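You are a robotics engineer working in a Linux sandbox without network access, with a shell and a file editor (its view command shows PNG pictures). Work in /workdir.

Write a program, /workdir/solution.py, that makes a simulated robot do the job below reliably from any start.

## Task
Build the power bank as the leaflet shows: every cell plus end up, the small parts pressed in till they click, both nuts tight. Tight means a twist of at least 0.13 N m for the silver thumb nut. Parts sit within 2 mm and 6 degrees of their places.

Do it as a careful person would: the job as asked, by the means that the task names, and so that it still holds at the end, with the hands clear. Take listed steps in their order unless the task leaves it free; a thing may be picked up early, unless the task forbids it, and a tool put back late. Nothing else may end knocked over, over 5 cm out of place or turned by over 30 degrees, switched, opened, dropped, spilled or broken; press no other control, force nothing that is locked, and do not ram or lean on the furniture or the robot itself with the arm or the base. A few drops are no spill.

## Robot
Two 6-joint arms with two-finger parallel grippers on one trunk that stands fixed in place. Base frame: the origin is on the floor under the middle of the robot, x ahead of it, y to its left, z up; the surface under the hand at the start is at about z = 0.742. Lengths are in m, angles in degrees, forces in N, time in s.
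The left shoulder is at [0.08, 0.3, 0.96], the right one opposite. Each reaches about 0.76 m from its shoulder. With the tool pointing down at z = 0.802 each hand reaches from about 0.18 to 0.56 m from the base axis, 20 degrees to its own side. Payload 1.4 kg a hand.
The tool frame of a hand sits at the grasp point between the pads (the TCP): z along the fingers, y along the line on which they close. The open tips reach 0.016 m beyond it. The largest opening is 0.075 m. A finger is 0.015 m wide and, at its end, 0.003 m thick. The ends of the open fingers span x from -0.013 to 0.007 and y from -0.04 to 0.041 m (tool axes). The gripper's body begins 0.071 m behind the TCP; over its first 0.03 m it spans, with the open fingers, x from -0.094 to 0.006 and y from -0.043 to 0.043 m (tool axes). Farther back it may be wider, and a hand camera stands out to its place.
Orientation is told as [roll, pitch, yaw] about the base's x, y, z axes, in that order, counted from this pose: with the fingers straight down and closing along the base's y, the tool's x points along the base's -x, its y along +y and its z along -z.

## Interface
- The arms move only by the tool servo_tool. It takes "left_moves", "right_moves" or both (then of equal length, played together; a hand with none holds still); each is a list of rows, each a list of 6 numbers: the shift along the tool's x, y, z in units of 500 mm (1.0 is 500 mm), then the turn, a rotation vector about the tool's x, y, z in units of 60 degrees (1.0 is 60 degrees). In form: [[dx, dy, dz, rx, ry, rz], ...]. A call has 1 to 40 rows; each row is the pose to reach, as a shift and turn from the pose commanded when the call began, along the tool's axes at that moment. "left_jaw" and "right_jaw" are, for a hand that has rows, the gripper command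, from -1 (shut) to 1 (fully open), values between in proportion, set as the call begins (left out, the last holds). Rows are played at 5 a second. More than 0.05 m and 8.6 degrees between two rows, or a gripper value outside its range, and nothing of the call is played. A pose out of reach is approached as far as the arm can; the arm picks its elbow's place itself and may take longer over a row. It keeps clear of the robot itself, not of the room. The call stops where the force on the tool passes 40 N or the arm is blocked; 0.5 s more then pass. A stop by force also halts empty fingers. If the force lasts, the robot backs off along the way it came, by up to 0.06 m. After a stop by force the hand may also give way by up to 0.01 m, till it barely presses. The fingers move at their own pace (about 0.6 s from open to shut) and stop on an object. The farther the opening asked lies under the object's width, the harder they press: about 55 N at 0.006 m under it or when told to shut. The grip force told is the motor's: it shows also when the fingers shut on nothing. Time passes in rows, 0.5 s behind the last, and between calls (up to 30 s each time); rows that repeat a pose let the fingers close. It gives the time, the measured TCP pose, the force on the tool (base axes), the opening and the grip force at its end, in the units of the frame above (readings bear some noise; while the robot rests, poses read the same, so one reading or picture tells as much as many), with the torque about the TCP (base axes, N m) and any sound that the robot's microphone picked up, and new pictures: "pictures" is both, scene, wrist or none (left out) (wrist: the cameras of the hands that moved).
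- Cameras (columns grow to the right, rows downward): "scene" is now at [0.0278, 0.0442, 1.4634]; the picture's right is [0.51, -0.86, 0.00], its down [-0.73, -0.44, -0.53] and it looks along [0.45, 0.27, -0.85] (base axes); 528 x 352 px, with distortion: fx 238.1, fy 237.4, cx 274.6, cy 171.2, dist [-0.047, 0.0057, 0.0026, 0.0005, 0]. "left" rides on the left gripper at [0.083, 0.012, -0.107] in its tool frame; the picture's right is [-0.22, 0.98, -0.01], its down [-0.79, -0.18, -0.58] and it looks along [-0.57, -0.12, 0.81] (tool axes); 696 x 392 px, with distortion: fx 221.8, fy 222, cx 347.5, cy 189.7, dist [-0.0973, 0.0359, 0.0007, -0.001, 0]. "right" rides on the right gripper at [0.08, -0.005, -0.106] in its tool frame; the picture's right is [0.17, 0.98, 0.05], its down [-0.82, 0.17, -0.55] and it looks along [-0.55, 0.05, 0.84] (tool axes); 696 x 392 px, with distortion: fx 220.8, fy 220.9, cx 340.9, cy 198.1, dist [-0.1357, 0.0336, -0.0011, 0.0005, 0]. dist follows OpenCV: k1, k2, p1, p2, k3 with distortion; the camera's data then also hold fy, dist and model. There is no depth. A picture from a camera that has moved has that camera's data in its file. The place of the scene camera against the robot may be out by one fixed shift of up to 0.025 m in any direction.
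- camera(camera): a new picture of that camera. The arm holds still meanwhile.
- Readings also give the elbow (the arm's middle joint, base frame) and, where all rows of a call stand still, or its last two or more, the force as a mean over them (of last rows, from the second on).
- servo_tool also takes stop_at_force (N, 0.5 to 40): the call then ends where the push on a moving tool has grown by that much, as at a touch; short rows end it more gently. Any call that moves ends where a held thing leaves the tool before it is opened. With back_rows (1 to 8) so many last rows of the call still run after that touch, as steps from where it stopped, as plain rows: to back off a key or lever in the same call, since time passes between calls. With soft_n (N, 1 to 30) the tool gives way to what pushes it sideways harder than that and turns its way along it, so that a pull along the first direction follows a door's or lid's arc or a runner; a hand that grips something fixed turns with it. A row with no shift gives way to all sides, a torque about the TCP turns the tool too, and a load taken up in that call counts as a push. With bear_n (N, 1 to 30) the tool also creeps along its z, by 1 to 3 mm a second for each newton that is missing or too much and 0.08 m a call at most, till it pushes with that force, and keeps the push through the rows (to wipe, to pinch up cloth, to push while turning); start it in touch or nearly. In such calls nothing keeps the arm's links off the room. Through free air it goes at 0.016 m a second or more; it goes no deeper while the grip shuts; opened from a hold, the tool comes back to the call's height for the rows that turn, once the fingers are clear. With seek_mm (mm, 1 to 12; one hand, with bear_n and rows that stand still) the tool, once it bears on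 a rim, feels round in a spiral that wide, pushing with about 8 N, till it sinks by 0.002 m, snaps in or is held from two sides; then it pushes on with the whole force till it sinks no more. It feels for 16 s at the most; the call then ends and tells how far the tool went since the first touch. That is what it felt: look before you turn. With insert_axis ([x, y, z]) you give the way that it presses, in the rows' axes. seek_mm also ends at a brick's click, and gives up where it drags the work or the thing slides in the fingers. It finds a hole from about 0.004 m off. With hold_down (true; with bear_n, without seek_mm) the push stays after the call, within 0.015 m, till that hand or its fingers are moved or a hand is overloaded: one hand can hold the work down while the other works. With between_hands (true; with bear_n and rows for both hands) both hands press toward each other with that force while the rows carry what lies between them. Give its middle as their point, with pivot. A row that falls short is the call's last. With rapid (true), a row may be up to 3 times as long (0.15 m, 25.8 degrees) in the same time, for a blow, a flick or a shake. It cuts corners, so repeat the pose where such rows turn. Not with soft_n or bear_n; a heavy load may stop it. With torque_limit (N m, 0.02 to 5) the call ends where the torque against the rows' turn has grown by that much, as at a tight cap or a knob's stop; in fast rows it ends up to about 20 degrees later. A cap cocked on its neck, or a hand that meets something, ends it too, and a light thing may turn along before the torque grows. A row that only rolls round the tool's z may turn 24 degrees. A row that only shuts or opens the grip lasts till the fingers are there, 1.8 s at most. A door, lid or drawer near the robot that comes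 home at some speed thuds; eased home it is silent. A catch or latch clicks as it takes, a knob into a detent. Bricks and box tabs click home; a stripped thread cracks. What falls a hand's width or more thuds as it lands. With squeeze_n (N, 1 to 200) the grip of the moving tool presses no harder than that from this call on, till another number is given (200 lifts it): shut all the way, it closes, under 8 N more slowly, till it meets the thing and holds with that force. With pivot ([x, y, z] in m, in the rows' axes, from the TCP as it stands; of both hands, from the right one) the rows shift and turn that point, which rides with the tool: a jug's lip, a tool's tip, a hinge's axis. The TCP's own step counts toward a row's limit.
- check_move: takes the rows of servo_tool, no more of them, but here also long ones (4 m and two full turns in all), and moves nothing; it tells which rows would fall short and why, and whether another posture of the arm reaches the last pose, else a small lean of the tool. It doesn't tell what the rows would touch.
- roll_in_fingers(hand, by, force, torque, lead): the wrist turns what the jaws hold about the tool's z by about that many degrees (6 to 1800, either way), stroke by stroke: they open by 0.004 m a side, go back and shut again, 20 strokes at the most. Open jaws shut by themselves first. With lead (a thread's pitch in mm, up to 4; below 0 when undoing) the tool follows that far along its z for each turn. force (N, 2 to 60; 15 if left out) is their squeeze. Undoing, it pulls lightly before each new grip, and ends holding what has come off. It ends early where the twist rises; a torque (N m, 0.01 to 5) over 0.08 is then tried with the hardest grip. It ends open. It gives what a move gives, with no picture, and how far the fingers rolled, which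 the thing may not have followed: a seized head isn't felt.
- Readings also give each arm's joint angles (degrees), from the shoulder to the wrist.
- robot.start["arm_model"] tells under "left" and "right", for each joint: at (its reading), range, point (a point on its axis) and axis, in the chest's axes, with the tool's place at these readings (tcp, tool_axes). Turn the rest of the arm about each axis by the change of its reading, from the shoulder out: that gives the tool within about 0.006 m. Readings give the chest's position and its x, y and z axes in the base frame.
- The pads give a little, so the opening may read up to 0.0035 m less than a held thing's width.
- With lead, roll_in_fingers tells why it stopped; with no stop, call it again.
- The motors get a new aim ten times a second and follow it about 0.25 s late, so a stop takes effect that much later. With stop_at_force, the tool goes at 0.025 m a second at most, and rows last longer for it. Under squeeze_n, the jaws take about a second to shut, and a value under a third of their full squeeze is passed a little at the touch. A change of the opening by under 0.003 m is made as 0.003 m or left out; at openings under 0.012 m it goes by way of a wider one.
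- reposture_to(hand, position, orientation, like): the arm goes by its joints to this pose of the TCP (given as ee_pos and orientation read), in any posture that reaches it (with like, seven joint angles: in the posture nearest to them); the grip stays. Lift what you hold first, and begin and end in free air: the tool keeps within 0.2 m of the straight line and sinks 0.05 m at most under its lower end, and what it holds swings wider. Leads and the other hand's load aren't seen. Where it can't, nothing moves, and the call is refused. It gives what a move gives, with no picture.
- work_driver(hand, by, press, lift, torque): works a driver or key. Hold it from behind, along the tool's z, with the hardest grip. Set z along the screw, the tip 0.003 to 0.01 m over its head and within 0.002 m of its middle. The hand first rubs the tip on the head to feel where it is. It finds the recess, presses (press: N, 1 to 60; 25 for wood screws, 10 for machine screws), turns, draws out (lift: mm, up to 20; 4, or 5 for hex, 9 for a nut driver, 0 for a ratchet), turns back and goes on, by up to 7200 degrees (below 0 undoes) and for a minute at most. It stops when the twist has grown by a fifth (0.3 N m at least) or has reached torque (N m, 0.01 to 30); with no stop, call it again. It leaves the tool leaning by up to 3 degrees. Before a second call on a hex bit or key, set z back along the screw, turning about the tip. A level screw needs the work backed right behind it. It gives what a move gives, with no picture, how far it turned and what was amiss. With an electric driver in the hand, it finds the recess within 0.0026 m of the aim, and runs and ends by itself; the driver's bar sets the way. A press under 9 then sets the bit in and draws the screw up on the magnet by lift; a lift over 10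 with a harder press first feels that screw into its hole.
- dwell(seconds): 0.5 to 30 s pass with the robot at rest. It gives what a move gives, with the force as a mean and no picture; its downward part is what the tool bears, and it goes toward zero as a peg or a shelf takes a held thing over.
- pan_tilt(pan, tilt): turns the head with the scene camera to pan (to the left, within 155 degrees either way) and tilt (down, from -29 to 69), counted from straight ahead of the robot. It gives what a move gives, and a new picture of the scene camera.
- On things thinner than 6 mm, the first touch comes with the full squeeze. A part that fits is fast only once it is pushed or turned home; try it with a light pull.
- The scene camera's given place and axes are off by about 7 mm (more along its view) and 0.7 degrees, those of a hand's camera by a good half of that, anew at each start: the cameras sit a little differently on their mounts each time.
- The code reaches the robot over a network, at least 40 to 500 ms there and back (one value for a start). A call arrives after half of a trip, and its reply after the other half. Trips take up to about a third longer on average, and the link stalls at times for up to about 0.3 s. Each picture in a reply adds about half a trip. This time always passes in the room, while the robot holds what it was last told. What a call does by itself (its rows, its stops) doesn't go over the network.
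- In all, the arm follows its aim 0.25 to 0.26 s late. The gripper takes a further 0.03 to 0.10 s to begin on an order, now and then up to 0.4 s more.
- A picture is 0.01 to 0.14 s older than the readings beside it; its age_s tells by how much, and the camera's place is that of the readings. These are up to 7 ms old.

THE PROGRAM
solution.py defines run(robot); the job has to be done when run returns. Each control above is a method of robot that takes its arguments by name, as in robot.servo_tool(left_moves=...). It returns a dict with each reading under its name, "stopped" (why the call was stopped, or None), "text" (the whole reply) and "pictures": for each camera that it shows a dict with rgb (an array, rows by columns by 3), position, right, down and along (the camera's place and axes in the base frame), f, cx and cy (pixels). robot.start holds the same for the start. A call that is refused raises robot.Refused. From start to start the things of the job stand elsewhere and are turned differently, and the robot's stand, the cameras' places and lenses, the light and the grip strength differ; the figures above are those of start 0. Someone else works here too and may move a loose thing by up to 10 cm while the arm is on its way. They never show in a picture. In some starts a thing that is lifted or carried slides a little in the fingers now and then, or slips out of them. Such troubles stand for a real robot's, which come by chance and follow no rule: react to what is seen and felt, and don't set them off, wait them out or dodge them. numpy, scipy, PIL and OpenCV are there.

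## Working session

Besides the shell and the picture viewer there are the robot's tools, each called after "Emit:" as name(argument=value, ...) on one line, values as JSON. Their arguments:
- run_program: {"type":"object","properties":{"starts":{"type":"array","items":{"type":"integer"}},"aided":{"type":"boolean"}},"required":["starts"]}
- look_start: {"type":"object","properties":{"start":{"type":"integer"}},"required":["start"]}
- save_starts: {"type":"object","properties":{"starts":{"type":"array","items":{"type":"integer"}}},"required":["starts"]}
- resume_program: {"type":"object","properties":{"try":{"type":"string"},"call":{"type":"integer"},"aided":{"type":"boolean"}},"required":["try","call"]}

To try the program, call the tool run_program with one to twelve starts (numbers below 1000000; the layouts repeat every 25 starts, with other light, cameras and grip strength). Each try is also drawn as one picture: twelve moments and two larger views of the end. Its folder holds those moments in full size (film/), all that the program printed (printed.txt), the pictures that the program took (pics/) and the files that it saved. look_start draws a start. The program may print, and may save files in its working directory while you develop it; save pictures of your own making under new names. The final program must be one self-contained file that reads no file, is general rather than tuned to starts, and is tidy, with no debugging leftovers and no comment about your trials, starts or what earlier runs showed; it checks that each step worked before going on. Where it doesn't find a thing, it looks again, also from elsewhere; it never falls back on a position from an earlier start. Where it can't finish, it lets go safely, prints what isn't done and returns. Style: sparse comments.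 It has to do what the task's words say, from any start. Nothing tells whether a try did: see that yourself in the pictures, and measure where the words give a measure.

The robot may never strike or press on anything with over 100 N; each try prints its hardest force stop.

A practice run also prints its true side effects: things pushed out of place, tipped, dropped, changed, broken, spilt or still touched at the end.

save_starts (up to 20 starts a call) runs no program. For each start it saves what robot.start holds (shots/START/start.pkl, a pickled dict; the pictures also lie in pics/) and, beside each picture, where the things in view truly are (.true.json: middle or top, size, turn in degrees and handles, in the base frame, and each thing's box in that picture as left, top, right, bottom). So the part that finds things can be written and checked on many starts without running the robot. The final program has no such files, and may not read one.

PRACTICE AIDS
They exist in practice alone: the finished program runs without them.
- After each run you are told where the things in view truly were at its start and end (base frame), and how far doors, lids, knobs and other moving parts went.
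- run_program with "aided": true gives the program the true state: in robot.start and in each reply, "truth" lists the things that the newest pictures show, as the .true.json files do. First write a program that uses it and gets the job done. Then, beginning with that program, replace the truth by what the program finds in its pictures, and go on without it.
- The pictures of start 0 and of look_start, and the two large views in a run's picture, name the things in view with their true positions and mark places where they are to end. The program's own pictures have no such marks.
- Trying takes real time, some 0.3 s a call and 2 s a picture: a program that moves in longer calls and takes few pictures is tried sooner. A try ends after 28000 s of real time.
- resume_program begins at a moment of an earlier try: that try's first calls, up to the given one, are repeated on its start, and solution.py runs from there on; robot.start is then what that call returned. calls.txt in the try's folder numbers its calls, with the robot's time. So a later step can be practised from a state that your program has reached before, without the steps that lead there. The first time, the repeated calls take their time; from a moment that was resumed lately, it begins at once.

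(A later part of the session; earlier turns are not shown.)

```bash
cd /workdir; sed -n 1,300p src/60_grasp.py
```

```text
# ---------------------------------------------------------------- choosing grasps

# Place (x, y), direction and width of each pinch, the heights of the fingertips and of the part there, and a cost.
PINCHES = {
    **dict.fromkeys(("pink cell", "green cell"), [(0, 0, 0, 18, z, z + 10, (55 - z) / 25) for z in (55, 42, 28, 3)]),
    "contact plate": [(x, 0, 0, 44, z, 4, abs(x) / 25 + (z == 0)) for x in (0, -20, 20, -38, 38, -46, 46) for z in (-2.5, 0)],
    "charge board": [(x, 0, 0, 36, 0.3, 2.6, abs(x) / 25) for x in (0, -16, 16)],
    "lamp chip": [(0, 0, turn, 18, 2, 5, 0) for turn in (0, 90)],
    "port block": [(0, 0, 0, 30, 6, 15, 0), (0, 0, 90, 16, 6, 15, 0)],
    "sleeve": [(x, 0, 0, 54, 52, 70, abs(x) / 25) for x in (0, -20, 20, -40, 40, -50, 50)],
    "top plate": [(x, 0, 0, 54, 0.5, 6, abs(x) / 25) for x in (0, -20, 20, -40, 40, -50, 50)],
    "nut": [(0, 0, 0, 20, 4.5, 13, 0)],
    "button": [(0, 0, 0, 12.3, 8.5, 14, 0)],
    "dome": [(0, 0, 0, 25.8, 8, 13.2, 0)],
}
SYMMETRY = {"lamp chip": 4, "port block": 2, "sleeve": 2}
PAD = MM * np.array([(x, 0, z) for x in np.arange(-9, 6.6, 0.5) for z in np.arange(-5, 14.1, 0.5) if z + abs(x) < 20])
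Grasp = collections.namedtuple("Grasp", "T approach width opening cost")
Plan = collections.namedtuple("Plan", "cost thing arm grasp goal")


def grasps(thing):
    """The poses of a hand that pinches the thing as it lies, in the thing's frame."""
    return grasps_from(thing.shape, (0, 0, 1) if thing.upright else tuple(thing.T[2, :3].round(2)))


@functools.lru_cache(4)
def grasps_from(shape, up):
    found, scale, upright = [], shape.scale, up == (0, 0, 1)
    tall = shape.box[1, 2]
    for x, y, turn, width, tip, top, cost in PINCHES[shape.name] + [(0, 0, None, tall + 0.5, 0, tall, 3)]:
        axes = np.array([UP, -UP]) if turn is None else rot(2, np.arange(turn, 360, 15 if shape.round else 180) * DEG)[:, :, 1]
        axes = axes[abs(axes @ up) < 0.14 + 0.1 * (not shape.round)]
        if not len(axes) or upright and top < tall - 6:
            continue
        ahead = unit(np.cross(axes, up))
        frames = pose(np.stack([ahead, axes, np.cross(ahead, axes)], -1), scale * np.array([x, y, (tip + top) / 2]))
        depth = (top - tip) / 2 if upright else np.clip(-((shape.edges[:, :3] - frames[0, :3, 3] / scale) @ up).min() - 1.5, 1, 4.5)
        for lean, twist in itertools.product(range(-45, 71, 5), (0, 12, -12, 24, -24, 35, -35) if upright and shape.box[1, :2].max() > 14 else (0,)):
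            pad = PAD @ tool_axes(0, lean * DEG).T
            z = -depth * scale - pad[:, 2].min()
            touching = pad[(pad[:, 2] + z > -(tip + top) / 2 * scale) & (pad[:, 2] + z < depth * scale)]
            T = pose(tool_axes(0, lean * DEG), (-touching[:, 0].mean(), 0, z))
            opening = width * scale / np.cos(twist * DEG) + 16 * MM * abs(np.tan(twist * DEG)) + 14 * MM
            found += [Grasp(*poses, width * scale, min(opening, 0.075), cost + (lean / 50) ** 2 + abs(twist) / 8)
                      for poses in frames[:, None] @ spin(2, [0, twist * DEG]) @ T if opening < 0.084]
    return found


def alike(shape, T):
    """All poses in which the shape looks the same."""
    count = 24 if shape.round else SYMMETRY.get(shape.name, 1)
    return (T[..., None, :, :] @ spin(2, np.arange(count) * 2 * np.pi / count)).reshape(-1, 4, 4)


def levelled(shape, R):
    """The nearest way for the shape to lie flat."""
    ways = np.r_[[unit(R[2] * [1, 1, 0])] if shape.round else compass(4), [UP, -UP]]
    return Rotation.align_vectors(UP, R @ ways[np.argmax(ways @ R[2])])[0].as_matrix() @ R


def placings(shape, places, lie):
    return places[:, None] @ spin(2, np.arange(24) * 15 * DEG) @ resting(shape, lie, 0)


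def ends(shape):
    return shape.bounds() * [not shape.round, 0, 0]


def aside(shape, T, goal):
    return (apply(T, ends(shape)) - apply(goal, ends(shape)))[:, :2].ravel()


class Handler(Rig):
    """Picks parts up and steers them to their places."""

    STRADDLE, PITCH, TIGHT = 0.036, 0.75 * MM, 0.22
    setbacks = 0

    def strain(self, arm, tools, lift, thing, slant=0.25):
        """A cost that grows as the tool poses, also when lifted, near the arm's limits; endless where the hand has no room."""
        outer = np.r_[apply(arm.calibration.mount, corners((-0.023, -0.023, -0.03), (0.023, 0.023, 0))),
                      corners(*PALM[1]), [(-0.044, 0, -0.2), (0.02, 0, -0.12)]]
        costs = np.full(tools.shape[:-2], np.inf)
        fine = (abs(tools[..., 2, 1]) < slant) & ((tools[..., 2, :3] @ outer.T).min(-1) + tools[..., 2, 3] > self.scene.level)
        room = np.minimum(*(arm.room(arm.joints(shift(z=z) @ tools[fine])) for z in (0, lift)))
        fine[fine] = room > 0
        costs[fine] = np.where(self.scene.inside(apply(tools[fine], outer), thing).any(-1), np.inf,
                               3 * np.exp(-room[room > 0] / (7 * DEG)) + 0.6 * abs(tools[fine][:, 2, 1]) / slant ** 2)
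        return costs

    def choose_grasp(self, thing, goal, release, hover):
        """The cheapest plan to take the thing to the goal, over which the hand works between two heights."""
        shape, rooms, options = thing.shape, {}, []
        candidates, goals = grasps(thing), alike(shape, goal)
        poses, approaches = np.reshape([grasp[:2] for grasp in candidates], (-1, 2, 4, 4)).swapaxes(0, 1)

        def crowding(arm, T, gap):
            key = arm, round(gap, 3), T.round(3).tobytes()
            if key not in rooms:
                rooms[key] = self.clearance(arm, arm.joints(T), arm.hand(gap, (None, None)), [thing])
            return 1.5 * np.exp(-rooms[key] / (4 * MM)) if rooms[key] > -MM else np.inf

        for arm in self.arms:
            picking = self.strain(arm, thing.T @ approaches, (20 if "cell" in shape.name else 5) * MM, thing)
            picking += [grasp.cost for grasp in candidates] + RANDOM.uniform(0, min(self.setbacks, 3), len(poses))
            costs = picking + 1.5 * self.strain(arm, shift(z=release) @ goals[:, None] @ poses, hover - release, thing)
            options += [Plan(costs[i, k], thing, arm, candidates[k], goals[i]) for i, k in np.argwhere(costs < 16)]
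        best = Plan(np.inf, thing, None, None, None)
        for cost, _, arm, grasp, T in sorted(options, key=lambda plan: plan.cost):
            if cost > best.cost:
                break
            cost += crowding(arm, thing.T @ grasp.approach, grasp.opening)
            if cost < best.cost:
                cost += crowding(arm, shift(z=release) @ T @ grasp.T, grasp.width + 0.005)
                turned = moved(shift(z=3 * MM) @ thing.T @ grasp.approach @ inv(grasp.T), shape.balls())
                if cost < best.cost and (np.allclose(grasp.T, grasp.approach) or self.scene.clearance(turned, [thing]) > 0):
                    best = Plan(cost, thing, arm, grasp, T)
        return best

    def ease(self, thing, spots, candidates, costs):
        """For each spot, the least cost of holding the thing there in one of the grasps, whose other costs are given by arm."""
        total = np.full(spots.shape[:-2], np.inf)
        for arm in self.arms:
            level = [self.strain(arm, spots[::-(len(spots) // 5 + 1)] @ grasp.T, 0, thing).min() if cost < 16 else np.inf
                     for grasp, cost in zip(candidates, costs[arm])]
            for k in np.argsort(costs[arm] + level)[:min(12, np.isfinite(level).sum())]:
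                total = np.minimum(total, costs[arm][k] + self.strain(arm, spots @ candidates[k].T, 5 * MM, thing))
        return total

    def choose_stopover(self, thing, task=None, lie=np.eye(3), avoid=None):
        """A plan that sets the thing down where a new grasp can go on with the task; its cost covers both."""
        shape, start, candidates, places = thing.shape, thing.T, grasps(thing), self.scene.free_spots(thing)
        spots, rests = (placings(shape, places, R) for R in (lie, levelled(shape, lie)))
        best = Plan(np.inf, thing, None, None, None)
        if not candidates or not len(spots):
            return best
        _, approaches, _, _, own = (np.array(column) for column in zip(*candidates))
        remoteness = sum(norm(spots[..., :2, 3] - arm.base[:2]) for arm in self.arms)
        costs = self.ease(thing, spots, candidates, {arm: own + self.strain(arm, start @ approaches, 5 * MM, thing) for arm in self.arms})
        costs += 3 * remoteness + RANDOM.uniform(0, 0.5, costs.shape)
        if avoid:
            costs[norm(spots[..., :3, 3] - avoid.middle) < 0.15] = np.inf
        if task:
            (goal, release, hover), rested = task, Thing(shape, rests[0, 0])
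            turns = len(alike(shape, start)) if rested.upright else 1
            candidates = grasps(rested)[::24 if turns == 24 else 1]
            poses, _, _, _, own = (np.array(column) for column in zip(*candidates))
            tools = shift(z=release) @ alike(shape, goal)[:, None] @ poses
            going = self.ease(thing, rests, candidates, {arm: own + self.strain(arm, tools, hover - release, thing).min(0) for arm in self.arms})
            costs += np.min([np.roll(going, k, 1) for k in range(0, 24, 24 // turns)], axis=0, initial=30)
        for tried in range(25):
            k = np.unravel_index(costs.argmin(), costs.shape)
            if costs[k] == np.inf or (tried > 5 and (best.cost < 30 or best.arm is None)):
                break
            costs += 3 * np.exp(-norm(spots[..., :3, 3] - spots[k][:3, 3]) / 0.05 - norm(spots[..., :3, 0] - spots[k][:3, 0]) * (not shape.round))
            plan = self.choose_grasp(thing, spots[k], MM, 8 * MM)
            thing.T = rests[k]
            onward = min(self.choose_grasp(thing, *task).cost, 30 + 20 * remoteness[k]) if task and plan.arm else 3 * remoteness[k]
            thing.T = start
            best = min(best, plan._replace(cost=plan.cost + onward), key=lambda plan: plan.cost)
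        return best

    def choose_turn(self, thing):
        """A plan that sets the thing down nearer to upright, or else as it lies at a better place for that."""
        def lies(tilt):
            return [rot(axis, sign * tilt * DEG) for axis in (0, 1) for sign in (1, -1)][:1 if shape.round or not tilt else 4]

        def task(tilt):
            few = places[[abs(norm((places[:, :3, 3] - arm.base)[:, :2]) - reach).argmin() for arm in self.arms for reach in (0.22, 0.42)]]
            return np.array([placings(shape, few, lie)[:, ::2] for lie in lies(tilt)]), MM, 8 * MM

        shape, places = thing.shape, self.scene.free_spots(thing)
        tilts, onward = (0,) if "cell" in shape.name else (0, 10, 18), None
        if thing.T[2, 2] < -0.5:
            tilts, onward = ((90, 100), task(10)) if len(shape.lies) > 2 else ((60, 70, 80), None)
        for tilt in tilts:
            plan = min((self.choose_stopover(thing, onward, lie) for lie in lies(tilt)), key=lambda plan: plan.cost)
            if plan.arm:
                return plan
        return self.choose_stopover(thing, task(tilts[-1]), levelled(shape, thing.T[:3, :3]))

    def remoteness(self, point):
        return min(norm((point - arm.base)[:2]) for arm in self.arms)

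    def settle(self, arm, goal, miss, tries=6):
        """Steers the joints to the goal till the miss, in shares of what is allowed, is small enough."""
        aim, T = arm.aim_for(goal), arm.tool_at(goal)
        way = arm.trail(arm.line(T))
        self.make_room(arm, [goal])
        for k in range(tries):
            self.follow(arm, way + arm.shiver(aim))
            self.look(arm)
            arm.bias += 0.15 * np.clip(aim - arm.reading - arm.bias, -0.3 * DEG, 0.3 * DEG)
            trace("   miss", (arm.tool - T)[:3, 3] / MM, round(miss(), 1), round(arm.view.support))
            if miss() < 1 + 0.2 * k:
                break
            aim, way = aim + arm.towards(T) / min(1.2 + 0.4 * k, 2), []

    def confirm(self, arm, thing, near=False):
        """Makes sure that the thing still lies where it was seen; from near, the hand's shadow leaves less to judge by."""
        views, before = [self.look(arm)], thing.T
        others = [other for other in self.scene.things if other is not thing]
        fit([thing.doubt(1.5 if near else 3, 0.5, 0.5, 3)], views, others)
        rating = likeness(thing, views, others)(thing.T[None], 0)[0]
        for flat, turn, gain, least in [(5, 6, 1.15, 0.15), (15, 15, 1.4, 0.3)][:0 if near else 1 if thing.reviewed else 2]:
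            if rating < 0.4:
                rival = Thing(thing.shape, before).doubt(flat, 0.5, 0.5, turn)
                better = search(rival, views, others, 400)
                if better > max(gain * rating, least):
                    fit([rival.doubt(2, 0.5, 0.5, 3)], views, others)
                    thing.T, rating = rival.T, better
        trace("  seen", (thing.T - before)[:3, 3] / MM, round(rating, 2), round(thing.agreement, 2), round(arm.view.support))
        if rating < 0.15 * thing.shape.plainness and not near and not thing.reviewed:
            self.lose(thing, "is no longer where it was")
        if norm(thing.T[:3, 3] - before[:3, 3]) > (4 if near else 7) * MM:
            self.unsure.append(thing)
            raise Trouble(f"the {thing} has moved")
        thing.reviewed = False

    def pick(self, plan):
        _, thing, arm, grasp, _ = plan
        above = self.rise(arm, arm.joints(thing.T @ grasp.approach), arm.hand(grasp.opening), [thing])
        self.travel(arm, above[min(3, len(above) - 1)], grasp.opening)
        self.focus = thing
        self.confirm(arm, thing)
        T = thing.T @ grasp.approach
        allowed = MM * np.array([1.5, 1.5, 1.5 if T[2, 3] > self.scene.level + 0.05 and thing.radius > 0.03 else 0.6])
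        self.settle(arm, arm.joints(T), lambda: (abs(arm.tool - T)[:3, 3] / allowed).max())
        self.confirm(arm, thing, near=True)
        self.focus = None
        self.follow(arm, [arm.aim] * 9, gap=0, squeeze_n=6)
        self.follow(arm, [arm.aim] * 2, gap=0, squeeze_n=30)
        trace("  gap", arm.gap / MM, round(grasp.width / MM, 1))
        if not -4 * MM < arm.gap - grasp.width < 2 * MM:
            self.follow(arm, [arm.aim] * 4, gap=max(grasp.opening, arm.gap + 8 * MM))
            self.back_off(arm, thing)
            self.lose(thing, "was not caught well")
        # The shutting fingers centre the part and turn it into line.
        grip = inv(self.look(arm).tool) @ thing.T
        pinch = grip @ grasp.T
        grip = shift(y=-pinch[1, 3]) @ about(pinch[:3, 3], cv2.Rodrigues(np.cross(pinch[:3, 1], [0, 1, 0]))[0]) @ grip
        arm.held, arm.grip, arm.sure_grip, arm.width = thing, grip, grip, arm.gap
        self.gauge(arm, slips=[(0.5, 0.5)])
        arm.sure_grip = arm.grip

    def gauge(self, arm, base=None, slips=((1.5, 2), (4, 8))):
        """Finds the held part, and with both cameras the base that it goes on, in new pictures."""
        views, held, things, trials = [self.look(a) for a in (arm, arm.partner)[:2 if base else 1]], arm.held, self.scene.things, []
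        if base:
            before = base.T
            fit([base.doubt(0.7, 0.1, 0.01, 0.7)], views, things, loose_views=True)
            self.scene.move_stack(base, before)
        for slide, swing in slips:
            lever = adjoint(inv(arm.grip)) * np.r_[MM * np.array([slide, 0.6, slide]), DEG * np.array([0.7, swing, 0.7])]
            held.T, held.cov = arm.view.tool @ arm.sure_grip, lever @ lever.T
            rating = search(held, views, things, colour_weight=0.6)
            trials.append((0.89 * rating - 0.03 if trials else rating, held.T, held.cov, bool(trials)))
            if rating > 0.6:
                break
        held.rating, held.T, held.cov, slid = max(trials, key=lambda trial: trial[0])
        fit([held], views, things, (2, 1.5))
        trace("   gauge", offset(arm.sure_grip, inv(arm.view.tool) @ held.T) / np.repeat([MM, DEG], 3), [round(100 * t[0]) for t in trials], round(held.agreement, 2), base and (offset(before, base.T)[[0, 1, 5]] / [MM, MM, DEG], round(float(base.agreement), 2), [len(outline(v, held, things)[0]) for v in views], round(norm(views[1].eye - held.middle), 2)))
        arm.residual = inv(arm.calibration.stand @ forward(arm.base, arm.q)) @ arm.view.tool
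        arm.grip = inv(arm.tool) @ held.T
        if slid and held.rating > 0.3 or base and likeness(held, views[1:], things, 0.6)(held.T[None], 0)[0] > 0.35:
            arm.sure_grip = arm.grip

    def trim(self, arm, miss, tolerance):
        """Steers by the wrist alone, which moves finest, till the miss is within the tolerance."""
        for k in range(5):
            now = miss(arm.q)
            trace("    trim", now / MM, round(arm.view.support))
            if abs(now).max() < tolerance * (1 + 0.15 * k):
                break
            J = np.array([(miss(arm.q + step) - now) * 1000 for step in np.diag(WRIST_ONLY) / 1000]).T
            step = np.linalg.solve(J.T @ J + 1e-4 * np.eye(6), -J.T @ now) * (0.7 if k else 0.95)
            self.follow(arm, arm.shiver(arm.aim + np.clip(step, -1.5 * DEG, 1.5 * DEG), WRIST_ONLY))
            self.look(arm)

    def line_up(self, arm, goal, tolerance, hover=3.5 * MM):
        """Brings the held part to where the shoulder alone can lower it into the pose; returns the aim for that."""
        held = arm.held

        def landing(q):
            return arm.swung(q, (goal - arm.tool_at(q) @ arm.grip)[2, 3])

        def miss(q):
            return aside(held.shape, arm.tool_at(landing(q)) @ arm.grip, goal)

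        self.settle(arm, arm.swung(arm.joints(goal @ inv(arm.grip)), hover),
                    lambda: max(abs(miss(arm.q)).max(), abs(held.T[2, 3] - goal[2, 3] - hover)) / (2.5 * MM))
        self.trim(arm, miss, tolerance)
        return arm.aim + landing(arm.q) - arm.q

    def lower(self, arm, touch, height):
        """Lowers the shoulder past the aim for a touch, against its friction, till the tool has sunk by the height."""
        down, level = arm.swung(arm.q, -MM) - arm.q, arm.tool[2, 3] - height
```

```bash
cd /workdir; sed -n 301,600p src/60_grasp.py
```

```text
        for lead in DEG * np.array([0.9, 1.25, 1.6]):
            self.follow(arm, np.linspace(arm.aim, touch + 4 * down + lead * SHOULDER_ONLY, 7))
            if arm.tool[2, 3] < level + 0.7 * MM:
                break

    def enter(self, arm, seat, entry, play, attempt):
        """Lines the held part up over its seat, whose mouth is at the height entry, and tells whether it went in."""
        held, goal = arm.held, seat.at(entry)

        def inside():
            self.look(arm)
            depth = goal[2, 3] - apply(held.T, ends(held.shape))[:, 2].max()
            trace("   depth", offset(seat.at(entry), held.T) / np.repeat([MM, DEG], 3), arm.force, knack)
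            beside = abs(aside(held.shape, held.T, goal)).max()
            if entry < 2.5 * MM:
                return depth > -MM and beside < play + 0.5 * MM
            return depth > 2 * MM and beside < play + (3 if peg else 1.5) * MM

        peg = held.shape.round and held.radius < 0.025
        knack = ("seek", "hook", "stir")[attempt % 3] if peg else "stir"
        if knack == "hook" and self.hook(arm, goal):
            return inside()
        touch = self.line_up(arm, goal, max(0.6 * play, 0.5 * MM))
        self.lower(arm, touch, (held.T - goal)[2, 3])
        if inside():
            return True
        if knack == "seek":
            if not arm.play([arm.aim] * 3, bear_n=6, seek_mm=3, insert_axis=(-arm.tool[2, :3]).tolist()):
                arm.let_up(self.robot.dwell(seconds=0.5))
        elif entry > 2.5 * MM:
            sinking = np.arange(-2, 9 if attempt else 4.5, 0.16)[:, None] * (arm.swung(arm.q, -MM) - arm.q)
            self.follow(arm, arm.stir(touch, 2.2 + 0.08 * attempt, len(sinking)) + sinking)
        return inside()

    def hook(self, arm, goal):
        """Slides a tilted peg along till its low edge catches in the hole, and rights it; tells whether there was room."""
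        def tools(ahead, tilt, height):
            return shift(*MM * (ahead * way + height * UP)) @ about(goal[:3, 3], cv2.Rodrigues(np.cross(UP, way) * tilt * DEG)[0]) @ goal @ inv(arm.grip)

        k = np.arange(49)
        stages = np.c_[np.interp(k, [3, 17, 33, 43], [-1.5, 10, 10, 0]), np.interp(k, [17, 35], [14, 0]), np.interp(k, [0, 1, 26, 43], [0.5, 0, 0, -4])]
        for way in np.outer([1, -1], unit(np.cross(arm.tool[:3, 1], UP))):
            path, start = arm.joints(np.array([tools(*stage) for stage in stages])), tools(*stages[0]) @ arm.grip
            if arm.room(path).min() > 3 * DEG and self.can_hold(arm, start):
                touch = self.line_up(arm, start, 0.7 * MM)
                self.lower(arm, touch, (arm.held.T - start)[2, 3])
                self.follow(arm, arm.stir(touch, 1.3, 48) + path[1:] - path[0] + arm.yielding(arm.q, goal[:3, 3], -3 * UP))
                return True
        return False

    def slide(self, arm, seat, height):
        """Moves the held part straight up or down, with a trembling wrist."""
        way = arm.trail(arm.line(shift(z=height - seat.miss(arm.held)[1]) @ arm.tool, 1.2 * MM))
        self.follow(arm, [aim + (-1) ** k * 1.5 * arm.STICTION * WRIST_ONLY for k, aim in enumerate(way)] + way[-1:])
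        self.look(arm)

    def can_hold(self, arm, goal, room=0.0):
        q = arm.joints(goal @ inv(arm.grip))
        return arm.room(q) > -2 * DEG and self.clearance(arm, q, arm.hand(load=(None, None))) > room

    def set_aside(self, arm):
        """Sets the held thing down on a free spot nearby, upright if the grip allows it."""
        thing = arm.held
        for lie in np.eye(3), (arm.tool @ arm.grip)[:3, :3]:
            spots = placings(thing.shape, self.scene.free_spots(thing), lie).reshape(-1, 4, 4)
            costs = self.strain(arm, spots @ inv(arm.grip), 0.01, thing) + 4 * norm(spots[:, :3, 3] - thing.middle) - 200 * spots[:, 2, 3]
            for k in np.argsort(costs)[:min(300, np.isfinite(costs).sum())]:
                if self.can_hold(arm, shift(z=4 * MM) @ spots[k]):
                    return self.set_down(arm, spots[k])
        raise Trouble(f"there is no room to set the {thing} down")

    def set_down(self, arm, goal):
        self.travel(arm, arm.joints(shift(z=8 * MM) @ goal @ inv(arm.grip)))
        self.follow(arm, arm.shiver(arm.aim_for(arm.joints(shift(z=8 * MM) @ goal @ inv(arm.grip)))))
        self.gauge(arm)
        self.follow(arm, arm.trail(arm.line(shift(z=goal[2, 3] - arm.held.T[2, 3] - 2 * MM) @ arm.tool, 1.5 * MM)))
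        self.gauge(arm)
        thing = arm.held
        ground = goal[2, 3] - thing.shape.reach(-goal[2, :3])
        thing.T = shift(*thing.middle[:2]) @ spin(2, heading(thing.T @ inv(goal))) @ resting(thing.shape, levelled(thing.shape, goal[:3, :3]), ground)
        self.let_go(arm)

    def let_go(self, arm):
        thing, width = arm.held, arm.gap
        gaps = [min(width + extra, 0.075) for extra in (0.014, 0.01, 0.006)]
        gap = next((g for g in gaps if self.clearance(arm, arm.q, arm.hand(g, (None, None))) > MM), gaps[-1])
        arm.held = None
        self.follow(arm, [arm.aim] * 4, gap=gap)
        self.back_off(arm, thing)

    def back_off(self, arm, thing):
        self.follow(arm, arm.trail(self.rise(arm, arm.q, arm.hand(), [thing])[1:4]))

    def choose_touch(self, thing, spots, force, roll=0, ways=np.zeros((1, 3)), depth=0.4 * MM):
        """The cost, the arm and the tool poses with which the shut fingers, reaching below the spots by the depth, push them along the ways."""
        grid = np.array(list(itertools.product(range(0, 360, 10), range(-20, 71, 5), range(-roll, roll + 1, 22))))
        grid = grid + bool(roll) * RANDOM.uniform(-1, 1, grid.shape) * [5, 2.5, 11]
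        R = tool_axes(grid[:, 0] * DEG, grid[:, 1] * DEG) @ rot(2, grid[:, 2] * DEG)
        tips = np.concatenate([np.linspace(hull[:4], hull[4:], 6) for hull in hand_hulls(0)[[3, 4, 9, 10]]]).reshape(-1, 3) @ np.swapaxes(R, 1, 2)
        level = tips[..., 2:].min(1, keepdims=True) + depth
        weights = np.swapaxes(np.exp(tips @ ways.T / MM) * (tips[..., 2:] < level), 1, 2)
        tools = pose(R[:, None], spots - weights @ tips / weights.sum(2, keepdims=True) * [1, 1, 0] - level * UP)
        costs = np.array([self.strain(arm, tools, 0.01, thing, 1).max(1) + 2 * norm(arm.tool[:3, 3] - spots[0]) for arm in self.arms])
        costs += (grid[:, 1] / 35) ** 2 + abs(grid[:, 2]) / 200
        for i, k in list(zip(*np.unravel_index(np.argsort(costs, None), costs.shape)))[:min(500, np.isfinite(costs).sum())]:
            arm = self.arms[i]
            if all(arm.room(q + arm.yielding(q, spot, -force * UP)) > 0
                   and self.clearance(arm, arm.swung(q, -3 * MM * bool(roll)), arm.hand(0), [thing]) > (1.5 - min(self.setbacks, 3)) * MM
                   for q, spot in zip(arm.joints(tools[k]), spots)):
                return costs[i, k], arm, tools[k]
        return np.inf, None, None

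    def touch_down(self, arm, T, height=7 * MM):
        self.travel(arm, arm.swung(arm.joints(T), height + 5 * MM), 0)
        self.look(arm)
        above = arm.tool_at(arm.swung(arm.joints(T), height))
        self.settle(arm, arm.joints(above), lambda: norm((arm.tool - above)[:2, 3]) / (1.2 * MM))
        touch = arm.aim + arm.swung(arm.q, T[2, 3] - arm.tool[2, 3]) - arm.q + arm.DRAG * SHOULDER_ONLY
        self.follow(arm, np.linspace(arm.aim, touch, 6))

    def press(self, thing, top):
        """Pushes the thing down with shut fingers, and tells whether it clicked."""
        spot = apply(thing.T, top)
        _, arm, tools = self.choose_touch(thing, spot[None], 35)
        if arm is None:
            raise Trouble(f"no hand can press the {thing}")
        self.touch_down(arm, tools[0])
        clicked = self.push(arm, spot)
        self.back_off(arm, thing)
        return clicked

    def pulls(self, thing):
        """Ways to draw a small thing along under a fingertip: a cost, its poses, and the touch."""
        top = (*thing.middle[:2], thing.T[2, 3] + thing.shape.reach(thing.T[2, :3]))
        for way, length in itertools.product(compass(16), np.arange(0.02, 0.13, 0.01)):
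            moves = pose(p=np.linspace(0, length, 6)[:, None] * way)
            last = self.remoteness(thing.middle + length * way)
            if last < max(self.remoteness(thing.middle) - 0.015, 0.55):
                bare = sample(self.scene.bare, (thing.middle[:2] + moves[:, :2, 3] - self.scene.AREA[0]) / Mosaic.PITCH) > 0.012
                cost = 40 * length * (3 - 2 * bare.mean()) + 100 * max(last - 0.65, 0) + 8 * (last > 0.668)
                start = np.interp(self.remoteness(thing.middle), (0.725, 0.742), (-5 * MM, 5 * MM))
                yield cost, moves @ thing.T, dict(spots=top + np.linspace(start, length + 3 * MM, 6)[:, None] * way)

    def swings(self, thing):
        """Ways to turn a long thing by a push at one end, likewise."""
        (x, y, tall), lift = thing.shape.bounds()[1], thing.T[2, 3] - self.scene.level
        for angle, end in itertools.product(DEG * np.array([25, -25, 40, -40, 55, -55, 70, -70]), (1, -1)):
            pivot, side = apply(thing.T, (-end * x * (0.15 if lift > 7 * MM else 0.7), 0, 0)), end * np.sign(angle)
            poses = np.array([about(pivot, R) @ thing.T for R in rot(2, np.linspace(0, angle, 5))])
            spots = apply(np.r_[[thing.T @ shift(y=-side * 9 * MM)], poses], [(end * (x - 10 * MM), -side * y, tall - 2 * MM)])[:, 0]
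            ways = side * poses[[0, *range(5)], :3, 1]
            outward = self.remoteness(spots[2]) > self.remoteness(spots[1])
            if outward and tall > 0.02:
                spots[:, 2] = self.scene.level + 0.03
            depth = spots[0, 2] - self.scene.level - 5 * MM
            yield 3 * abs(angle) + 7 * outward, poses, dict(spots=spots, ways=ways, depth=np.clip(depth, MM, 0.025 if outward else 0.012))

    def choose_coax(self, thing, bound=np.inf):
        """The cheapest way under the bound to shift the thing with a fingertip: its cost, the arm, its tool poses and where the thing ends."""
        small = thing.shape.round or thing.radius < 0.025
        start, skip, options, best = thing.T, [thing, *self.scene.risers[:0 if small else None]], [], (bound, None, None, None)
        for cost, poses, touch in sorted(self.pulls(thing) if small else self.swings(thing), key=lambda way: way[0]):
            rooms = [self.scene.clearance(moved(T, thing.shape.balls()), skip, False) for T in (start, *poses)]
            if min(rooms) > min(rooms[0] - MM, 2 * MM) and len(options) < 40 and cost + 3 < bound:
                thing.T = poses[-1]
                options.append((cost + min(self.choose_grasp(thing, thing.T, MM, MM).cost, 30) / 2, thing.T, touch))
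                thing.T = start
        for cost, end, touch in sorted(options, key=lambda option: option[0]):
            if cost + 3 < best[0]:
                touching, arm, tools = self.choose_touch(thing, force=4, roll=110, **touch)
                best = min(best, (cost + touching, arm, tools, end), key=lambda option: option[0])
        return best

    def coax(self, thing, arm, tools, end):
        """Moves the shut fingers along, resting lightly on the thing or on the ground unless they work high over it."""
        trace("coax", thing, arm.side, offset(thing.T, end) / np.repeat([MM, DEG], 3), arm.joints(tools[0]) / DEG, round(np.arccos(-tools[0, 2, 2]) / DEG), round(self.remoteness(end[:3, 3]), 3))
        small, self.focus = thing.shape.round or thing.radius < 0.025, thing
        self.unsure.append(thing)
        self.touch_down(arm, tools[0], 7 * MM if small else 16 * MM)
        way = arm.joints(np.concatenate([np.linspace(a, b, 4, endpoint=False) for a, b in zip(tools, tools[1:])] + [tools[-1:]]))
        weight = [arm.yielding(q, thing.middle, -(2.5 if small else 1.2 * (thing.shape.name != "sleeve")) * UP) for q in way]
        self.follow(arm, [arm.aim_for(way[0]) + weight[0]] * 2)
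        self.follow(arm, np.add(arm.trail(way), weight))
        thing.T = end
        self.follow(arm, arm.trail([arm.swung(arm.q, z * MM) for z in (5, 12, 20, 28)]))

    def push(self, arm, spot, forces=(8, 15, 21, 27, 33), **options):
        """Pushes down at the spot, harder and harder, and tells whether something clicked."""
        q, arm.heard, extra = arm.q, "", np.zeros(3)
        for force in forces:
            stopped = arm.play(np.linspace(arm.aim, arm.aim_for(q) + arm.yielding(q, spot, extra - force * UP), 6), **options)
            extra += [0.3, 0.3, 0.7] * np.clip(arm.force - force * UP, -4, 4)
            trace("   press", force, arm.force, arm.heard)
            if arm.clicked or stopped:
                break
        self.follow(arm, np.linspace(arm.aim, arm.aim_for(q), 8))
        return arm.clicked

    def choose_stroke(self, nut):
        """The arm, and its grasps on the nut one after another, for the longest clockwise stroke."""
        options = []
        for arm, grasp in itertools.product(self.arms, grasps(nut)[::24]):
            if grasp.T[0, 2] > np.sin(12 * DEG):
                outward = np.arctan2(*apply(inv(nut.T), arm.base)[1::-1]) + np.pi
                poses = spin(2, outward - np.arange(-112, 113, 7) * DEG) @ grasp.T
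                good = [arm.room(q) > 3 * DEG and self.clearance(arm, q, arm.hand(0.036), [nut]) > 3 * MM
                        for q in arm.joints(nut.T @ poses)]
                runs = [list(run) for fine, run in itertools.groupby(range(len(poses)), good.__getitem__) if fine]
                options += [(len(run) - 3 * grasp.T[0, 2], arm, poses[run]) for run in runs if len(run) > 3]
        if not options:
            raise Trouble("no hand can turn the nut")
        return max(options, key=lambda option: option[0])[1:]

    def straddle(self, arm, nut, grasp):
        T = nut.T @ grasp
        if norm(offset(arm.tool, T) / np.repeat([6 * MM, 20 * DEG], 3)) > 1:
            self.travel(arm, arm.swung(arm.joints(T), 0.018), self.STRADDLE)
            self.look(arm)
        self.settle(arm, arm.joints(T), lambda: norm((arm.tool - T)[:3, 3]) / (1.5 * MM))

    def stroke(self, arm, tools, squeeze):
        """Turns with a grip so light that it slips on a snug nut, and swings back open."""
        way = arm.joints(tools)
        slid_off = arm.play([arm.aim] * 7 + arm.trail(way), gap=0, squeeze_n=squeeze)
        back = way[:norm(way - arm.q).argmin() + 1][::-1]
        trace("  stroke", round(arm.gap / MM, 1), (arm.tool - tools[-1])[:3, 3] / MM)
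        self.follow(arm, [arm.aim] * 4 + arm.trail([*back, back[-1]]), gap=self.STRADDLE)
        return not slid_off

    def twist_home(self, arm, nut, grasp):
        """Turns the nut in small steps with a hard grip, and tells whether it came tight."""
        def twist(count):
            for _ in range(count):
                turns.append(arm.joints(about(nut.middle, rot(2, -2.5 * DEG * len(turns))) @ start))
                self.follow(arm, [aim + turns[-1] - turns[0]] * 3)
                yield (arm.torque + np.cross(arm.tool[:3, 3] - nut.middle, arm.force))[2]

        self.straddle(arm, nut, grasp)
        start, aim, turns, twists = arm.tool, arm.aim, [arm.q], [0, 0]
        friction = np.mean(list(twist(4))[1:])
        self.follow(arm, [arm.aim] * 7, gap=0, squeeze_n=50)
        for reading in twist(16):
            twists.append(reading - friction)
            if np.mean(twists[-3:]) > self.TIGHT or twists[-1] > 1.8 * self.TIGHT:
                break
        trace("  twist", round(friction, 2), np.round(np.array(twists) * 100))
        self.follow(arm, [arm.aim_for(arm.q)] * 2)
        self.follow(arm, [arm.aim] * 4, gap=self.STRADDLE)
        return np.mean(twists[-3:]) > 0.9 * self.TIGHT

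    def screw(self, nut, seat, height):
        """Spins the nut down from the given height over its seat and tightens it."""
        nut.T = seat.at()
        arm, poses = self.choose_stroke(nut)
        self.make_room(arm, arm.joints(nut.T @ poses))
        advance, middle = self.PITCH * 7 * (len(poses) - 1) / 360, max(len(poses) // 2 - 4, 0)
        for squeeze in 8, *[15] * 10:
            gripped = False
            for k in range(int(max(height, 0.7 * MM) / advance) + 1):
                nut.T = seat.at(max(height - (k + 1) * advance, 0))
                if not gripped or k % 5 == 0:
                    self.straddle(arm, nut, poses[0])
                gripped = self.stroke(arm, nut.T @ poses, squeeze)
            self.follow(arm, arm.trail(arm.joints(nut.T @ poses[:middle + 1])))
            if self.twist_home(arm, nut, poses[middle]):
                self.back_off(arm, nut)
                return
            height = 0
        raise Trouble("the nut does not come tight")
```

```bash
cd /workdir; cat src/70_job.py
```

```text
# ---------------------------------------------------------------- the job

# A part, what it goes on and where, the height and play of each mouth on its way in, and where it is let go (mm).
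Step = collections.namedtuple("Step", "name base at z mouths release")
STEPS = [
    *(Step("pink cell", "holder", at, 4, [(66, 2.2), (18, 0.8)], 11) for at in POCKETS[:4]),
    *(Step("green cell", "holder", at, 4, [(66, 2.2), (18, 0.8)], 11) for at in POCKETS[4:]),
    Step("contact plate", "holder", (0, 0), 69.8, [(30, 1.2)], 1),
    Step("charge board", "contact plate", (0, 0), 4.8, [(1.2, 0.5)], 1),
    Step("lamp chip", "charge board", LAMP_AT, 3, [(1.6, 0.5)], 1),
    Step("port block", "charge board", PORT_AT, 3, [(1.6, 0.5)], 1),
    Step("sleeve", "holder", (0, 0), 16.2, [(84, 3), (58, 2), (6, 0.5)], 0.5),
    Step("top plate", "holder", (0, 0), 86.2, [(13, 0.5)], 1),
    *(Step("nut", "top plate", at, 6, [(7.5, 0.4)], 4) for at in STUDS),
    Step("button", "top plate", BUTTON_AT, 0, [(6, 0.3)], 1),
    Step("dome", "top plate", LAMP_AT, 0, [(6, 0.4)], 1),
]
SNAPS = "charge board", "lamp chip", "port block", "button", "dome"


class Seat:
    def __init__(self, step, scene):
        self.name, self.base, self.clicked, self.pressed = step.name, scene.named(step.base)[0], False, False
        scale = self.base.shape.scale
        self.T, self.mouths, self.release = shift(*scale * np.array([*step.at, step.z])), scale * np.array(step.mouths), scale * step.release
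        self.hover = self.mouths[0, 0] + 8 * MM

    def at(self, height=0.0):
        return self.base.T @ shift(z=height) @ self.T

    def nearest(self, thing):
        """The one of the seat's equal poses that is turned most like the thing."""
        return min(alike(thing.shape, self.at()), key=lambda T: norm(offset(T, thing.T)[3:]))

    def miss(self, thing):
        """How far the thing lies beside and over its seat, and how far it is turned."""
        d = offset(self.nearest(thing), thing.T)
        return norm(d[:2]), d[2], norm(d[3:5 if thing.shape.round else 6])

    def holds(self, thing):
        beside, over, turned = self.miss(thing)
        return beside < 2 * MM and turned < 5 * DEG and -3 * MM < over < self.mouths[-1, 0] + 2 * MM


class Builder(Handler):
    """Follows the leaflet, and looks after each step at what has come of it."""

    def take_stock(self):
        ahead = 0.52 * unit(np.multiply(self.robot.start["pictures"]["scene"]["along"], [1, 1, 0]))
        for arm in self.arms:
            arm.rest = arm.beside(ahead)
            arm.play([arm.aim_for(arm.rest)], gap=0.02)
        centre = self.work_centre(ahead)
        for aside in 0, 0.12, -0.12:
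            with contextlib.suppress(Trouble):
                scene = Scene(self.survey(centre + [0, aside, 0], Arm.picture))
                mosaic = Mosaic(scene.views, *scene.AREA)
                scene.find_holder(mosaic)
                self.scene = scene
                break
        else:
            raise Trouble("the cell holder is not to be seen")
        found = scene.find_parts(mosaic) + scene.find_parts(mosaic, any_lie=True)
        scene.map_table(mosaic)
        scene.boards.append(fence(self.arms[0].base, scene.holder.middle))
        for arm in self.arms:
            arm.rest = arm.beside(scene.holder.middle, 52)
        self.unsure = [thing for thing in found if thing.shape.name in PARTS
                       and (thing.shape.name == "nut" or not thing.upright or thing.rating < (0.4 if thing.radius < 0.025 else 0.3)
                            or "cell" in thing.shape.name and polarity(thing, scene.views, scene.things) < 0.3)]
        scene.views = []

    def views_of(self, points, count, skip=(), eyes=(), **options):
        views = []
        for k in range(count):
            nearest = sorted(self.arms, key=lambda arm: norm(arm.base - points.mean(0)) + 0.15 * (arm.view in views[k - 1:]))
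            arm = next((arm for arm in nearest if self.watch(arm, points, [*eyes, *(view.eye for view in views)], skip=skip, **options)), None)
            views += [self.look(arm)] if arm else []
        return views

    def review(self, thing):
        """Looks closely at a thing from several sides, to see that it is there and how it lies."""
        views = self.views_of(thing.corners + 2 * MM * UP, 3, [thing], slopes=(35, 65))
        self.unsure.remove(thing)
        if views:
            found = self.scene.identify(self.scene.refine(thing, views), views)
            thing.T, thing.rating = found.T, found.rating
            trace("review", thing, thing.middle / MM, round(thing.T[2, 2]), round(thing.rating, 2))
            if thing.rating < (0.27 - 0.007 * self.setbacks) * thing.shape.plainness:
                self.scene.mistaken.append(thing)
                self.lose(thing, "was not what it seemed")
            thing.reviewed = thing.rating > (0.37 - 0.03 * self.setbacks) * thing.shape.plainness and self.setbacks > 0
        if "cell" in thing.shape.name:
            self.find_plus_end(thing, views)

    def find_plus_end(self, cell, views):
        length, across = 65 * cell.shape.scale, [cell.middle + np.cross(cell.T[:3, 2], UP)] * 2
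        for z in length + 2 * MM, -2 * MM:
            if abs(polarity(cell, views, self.scene.things)) < 0.5 and abs(cell.T[2, 2]) < 0.9:
                views = views + self.views_of(apply(cell.T, 5 * MM * compass(6) + z * UP), 1, eyes=across, slopes=(25, 45))
        trace("polarity", round(polarity(cell, views, self.scene.things), 2))
        if polarity(cell, views, self.scene.things) < -0.3 * cell.upright:
            cell.T = cell.T @ pose(rot(0, np.pi), length * UP)

    def seek(self):
        """Looks for the missing parts, first about the place where one was last seen, then all over the table."""
        scene = self.scene
        if self.last_seen is not None:
            spot = np.array([*self.last_seen[:2], scene.level + 0.02])
            views = self.views_of(spot + np.r_[0.11 * compass(10), 0.05 * compass(6)], 4, slopes=(55, 80), near=0.22)
            area, self.last_seen = (spot[:2] - 0.2, spot[:2] + 0.2), None
        else:
            for arm in sorted(self.arms, key=lambda arm: -arm.tool[2, 3]):
                self.park(arm)
            views, area = self.survey(scene.holder.middle + RANDOM.uniform(-0.1, 0.1, 3), self.look), scene.AREA
            self.setbacks += 1
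        if views:
            mosaic = Mosaic(views, *area)
            self.unsure += [thing for thing in scene.loose() if scene.seems_gone(thing, views)]
            self.unsure += scene.find_parts(mosaic, least=0.4) + scene.find_parts(mosaic, True, 0.25 - 0.012 * self.setbacks)
            scene.note_clutter(scene.clutter.data)

    def fetch(self, seat):
        """Picks up a part for the seat, or else does what is needed to get at one."""
        task, things, holder = (seat.at(), seat.release, seat.hover), self.scene.loose(seat.name), self.scene.holder
        things = [t for t in things if (abs(apply(inv(holder.T), t.middle)) < holder.shape.bounds()[1] + 0.015).all()] or things
        plans = [self.choose_grasp(thing, *task) if thing.upright else Plan(np.inf, thing, None, None, None) for thing in things]
        for plan in sorted(plans, key=lambda plan: plan.cost):
            thing = plan.thing
            trace("plan", thing, thing.middle / MM, plan.arm and plan.arm.side, round(plan.cost, 1), plan.arm and round(np.arccos(-plan.grasp.T[2, 2]) / DEG))
            if plan.cost > 9:
                stopover = self.choose_stopover(thing, task) if thing.upright else self.choose_turn(thing)
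                if stopover.cost < plan.cost + 3:
                    return self.shunt(stopover)
            if plan.arm:
                seat.T = inv(seat.base.T) @ plan.goal
                return self.pick(plan)
        self.setbacks += 1
        return self.make_way(thing)

    def make_way(self, thing):
        """Shifts a thing that no hand can pinch, or a loose part that keeps the hands from it."""
        (cost, *coaxing), plan, things = self.choose_coax(thing), None, self.scene.things
        for other in sorted(set(self.scene.loose()) - {thing}, key=lambda other: other.shape.distance(other.T, thing.middle))[:3]:
            things.remove(other)
            freed = self.choose_coax(thing, min(self.choose_grasp(thing, thing.T, MM, MM).cost / 2, cost - 4))[0] + 4.1
            things.append(other)
            if freed < cost:
                way = self.choose_stopover(other, avoid=thing) if other.upright else self.choose_turn(other)
                cost, plan = (freed, way) if way.arm else (cost, plan)
        trace("make way", round(cost, 1))
        if plan:
            return self.shunt(plan)
        if cost == np.inf:
            self.unsure.append(thing)
            raise Trouble(f"no hand can take the {thing}")
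        return self.coax(thing, *coaxing)

    def shunt(self, plan):
        trace("shunt", plan.thing, plan.arm.side, round(plan.cost, 1), plan.goal[:3, 3] / MM, round(plan.goal[2, 2], 2))
        turned = not plan.thing.upright
        self.pick(plan)
        self.set_down(plan.arm, plan.goal)
        if turned:
            self.unsure.append(plan.thing)

    def sight(self, arm, seat, anew=False):
        """Finds the held part and its seat, with the other hand's camera brought to where it sees both."""
        held, eyes = arm.held, [self.look(a).eye for a in (arm, arm.partner)[:1 + anew]]
        edges = held.shape.balls()[::len(held.shape.balls()) // 24, :3]
        points = np.r_[apply(held.T, edges), apply(seat.at(seat.mouths[-1, 0]), edges[::2])]
        self.watch(arm.partner, points, eyes, (15, 40) if seat.base.shape.name == "top plate" else (25, 60), skip=[held])
        self.gauge(arm, seat.base)

    def drive(self, arm, seat, mouth, depth):
        """Takes a part that has entered the mouth on to the depth, and tells whether it got there."""
        thing = arm.held
        if seat.miss(thing)[1] > depth + 0.5 * MM:
            self.slide(arm, seat, depth - MM)
        if depth > seat.release:
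            return seat.miss(thing)[1] < (mouth + depth) / 2
        if seat.name in SNAPS and not thing.shape.round and not arm.clicked:
            self.push(arm, thing.middle, gap=0, squeeze_n=50)
        elif seat.miss(thing)[1] > depth + 1.5 * MM and not arm.clicked:
            self.push(arm, thing.middle, (5, 10), gap=0, squeeze_n=50)
        seat.clicked = seat.name in SNAPS and arm.clicked
        if seat.clicked:
            return True
        self.sight(arm, seat, anew=mouth < 2.5 * MM)
        beside, over, turned = seat.miss(thing)
        trace("   driven", round(beside / MM, 1), round(over / MM, 1), round(turned / DEG, 1))
        if mouth < 2.5 * MM:
            return beside + turned * thing.radius < 1.5 * MM and over < mouth + MM
        return beside < 3.5 * MM and over < max(depth + 3 * MM, mouth - 8 * MM) and over < mouth - 1.5 * MM

    def pass_mouth(self, arm, seat, mouth, play, depth):
        """Tries again and again, with the other hand's camera at new places, and tells whether the part went in."""
        for attempt in range(8):
            self.sight(arm, seat, anew=attempt in (2, 4, 6))
            if not self.can_hold(arm, seat.at(seat.release), -2.5 * MM):
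                break
            within = seat.miss(arm.held)[1] < mouth - 3 * MM
            if (within or self.enter(arm, seat, mouth, play, attempt)) and self.drive(arm, seat, mouth, depth):
                return True
            self.slide(arm, seat, max(mouth, seat.miss(arm.held)[1]) + 5 * MM)
        return False

    def insert(self, arm, seat):
        """Takes the held part into its seat, and tells whether it went in."""
        self.look(arm)
        if not self.can_hold(arm, seat.at(seat.release), -2.5 * MM):
            return False
        beside, _, turned = seat.miss(arm.held)
        if beside > 4 * MM or turned > 5 * DEG:
            self.travel(arm, arm.joints(seat.at(seat.hover) @ inv(arm.grip)))
        arm.heard, self.focus = "", seat.base
        depths = [*seat.mouths[1:, 0] + 6 * MM, seat.release]
        return all(self.pass_mouth(arm, seat, *mouth, depth) for mouth, depth in zip(seat.mouths, depths))

    def inspect(self, thing, seat):
        """Finds the part in or on its seat, with both cameras, and from other sides if that leaves doubt."""
        views, before, start = [self.look(arm) for arm in self.arms], seat.base.T, thing.T
        fit([seat.base.doubt(0.7, 0.1, 0.01, 0.7)], views, self.scene.things)
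        self.scene.move_stack(seat.base, before)
        others = [other for other in self.scene.things if other is not thing]
        for more in 0, 2:
            views, trials = views + self.views_of(thing.corners + 2 * MM * UP, more, [thing]), []
            for T, doubt, trust in (seat.nearest(thing), (0.7, 1.5, 1, 1), 1), (start, (0.7, 1.5, 1, 1), 0.95), (start, (2, 2, 8, 3), 0.8):
                trials.append(Thing(thing.shape, T).doubt(*doubt))
                trials[-1].rating = search(trials[-1], views, others, colour_weight=0.6) * trust
            best = max(trials, key=merit)
            fit([best], views, others, (2, 1.5))
            thing.T, thing.rating = best.T, best.rating
            trace("  inspect", thing, offset(seat.nearest(thing), thing.T) / np.repeat([MM, DEG], 3), [round(100 * t.rating) for t in trials], round(thing.rating, 2), 0)
            if thing.rating > 0.35 or seat.clicked:
                return
        if thing.rating < 0.24:
            self.lose(thing, "is not to be seen in its place")

    def finish(self, thing, seat):
        """Drives a part that lies in its seat home, and tells whether it is fast there."""
        over, self.focus = seat.miss(thing)[1], seat.base
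        if seat.name == "nut":
            self.screw(thing, seat, np.clip(over, 0, 5 * MM))
            return True
        if seat.clicked if seat.name in SNAPS else over < 1.5 * MM:
            return True
        if (seat.name in SNAPS or thing.shape.round) and not seat.pressed:
            seat.pressed = True
            seat.clicked = self.press(thing, UP * (3 * MM if seat.name == "charge board" else thing.shape.bounds()[1, 2]))
            self.inspect(thing, seat)
        else:
            self.setbacks += 1
            self.fetch(seat)
        return False

    def advance(self, seat):
        """Does the next thing that the step needs, and returns the part once it is home."""
        arm, self.focus = next((arm for arm in self.arms if arm.held), None), None
        seated = next(filter(seat.holds, self.scene.loose(seat.name)), None)
        if arm:
            thing, seat.pressed = arm.held, False
            if thing.shape.name == seat.name and self.insert(arm, seat):
                self.look(arm)
                self.let_go(arm)
                self.inspect(thing, seat)
                return seat.clicked and thing
            self.setbacks += 1
            self.set_aside(arm)
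        elif self.unsure:
            self.review(self.unsure[0])
        elif self.last_seen is not None or not self.scene.loose(seat.name):
            self.seek()
        elif seated:
            return self.finish(seated, seat) and seated
        else:
            self.fetch(seat)
        return None

    def carry_out(self, step):
        seat, self.setbacks, reason = Seat(step, self.scene), 0, f"the {step.name} does not go home"
        for _ in range(40):
            try:
                thing = self.advance(seat)
            except (Trouble, ValueError, self.robot.Refused) as trouble:
                trace("TROUBLE", trouble, __import__("traceback").format_exc() if isinstance(trouble, ValueError) else "")
                thing, reason, self.setbacks = None, str(trouble), self.setbacks + 1
            if thing:
                thing.T = seat.nearest(thing)
                self.scene.stack.append(thing)
                return
            if self.setbacks > 9:
                break
        raise Trouble(reason)

    def withdraw(self):
        for arm in sorted(self.arms, key=lambda arm: not arm.held) * 2 if self.scene else []:
            with contextlib.suppress(Trouble, self.robot.Refused):
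                if arm.held:
                    self.set_aside(arm)
                if norm(arm.q - arm.rest) > 10 * DEG:
                    self.park(arm)


def run(robot):
    builder, steps = Builder(robot), list(STEPS)
    try:
        builder.take_stock()
        while steps:
            builder.carry_out(steps[0])
            steps.pop(0)
        print("The power bank is built.")
    except (Trouble, robot.Refused) as trouble:
        print(f"Stopped: {trouble}. Not done: {', '.join(step.name for step in steps)}.")
    finally:
        builder.withdraw()
```

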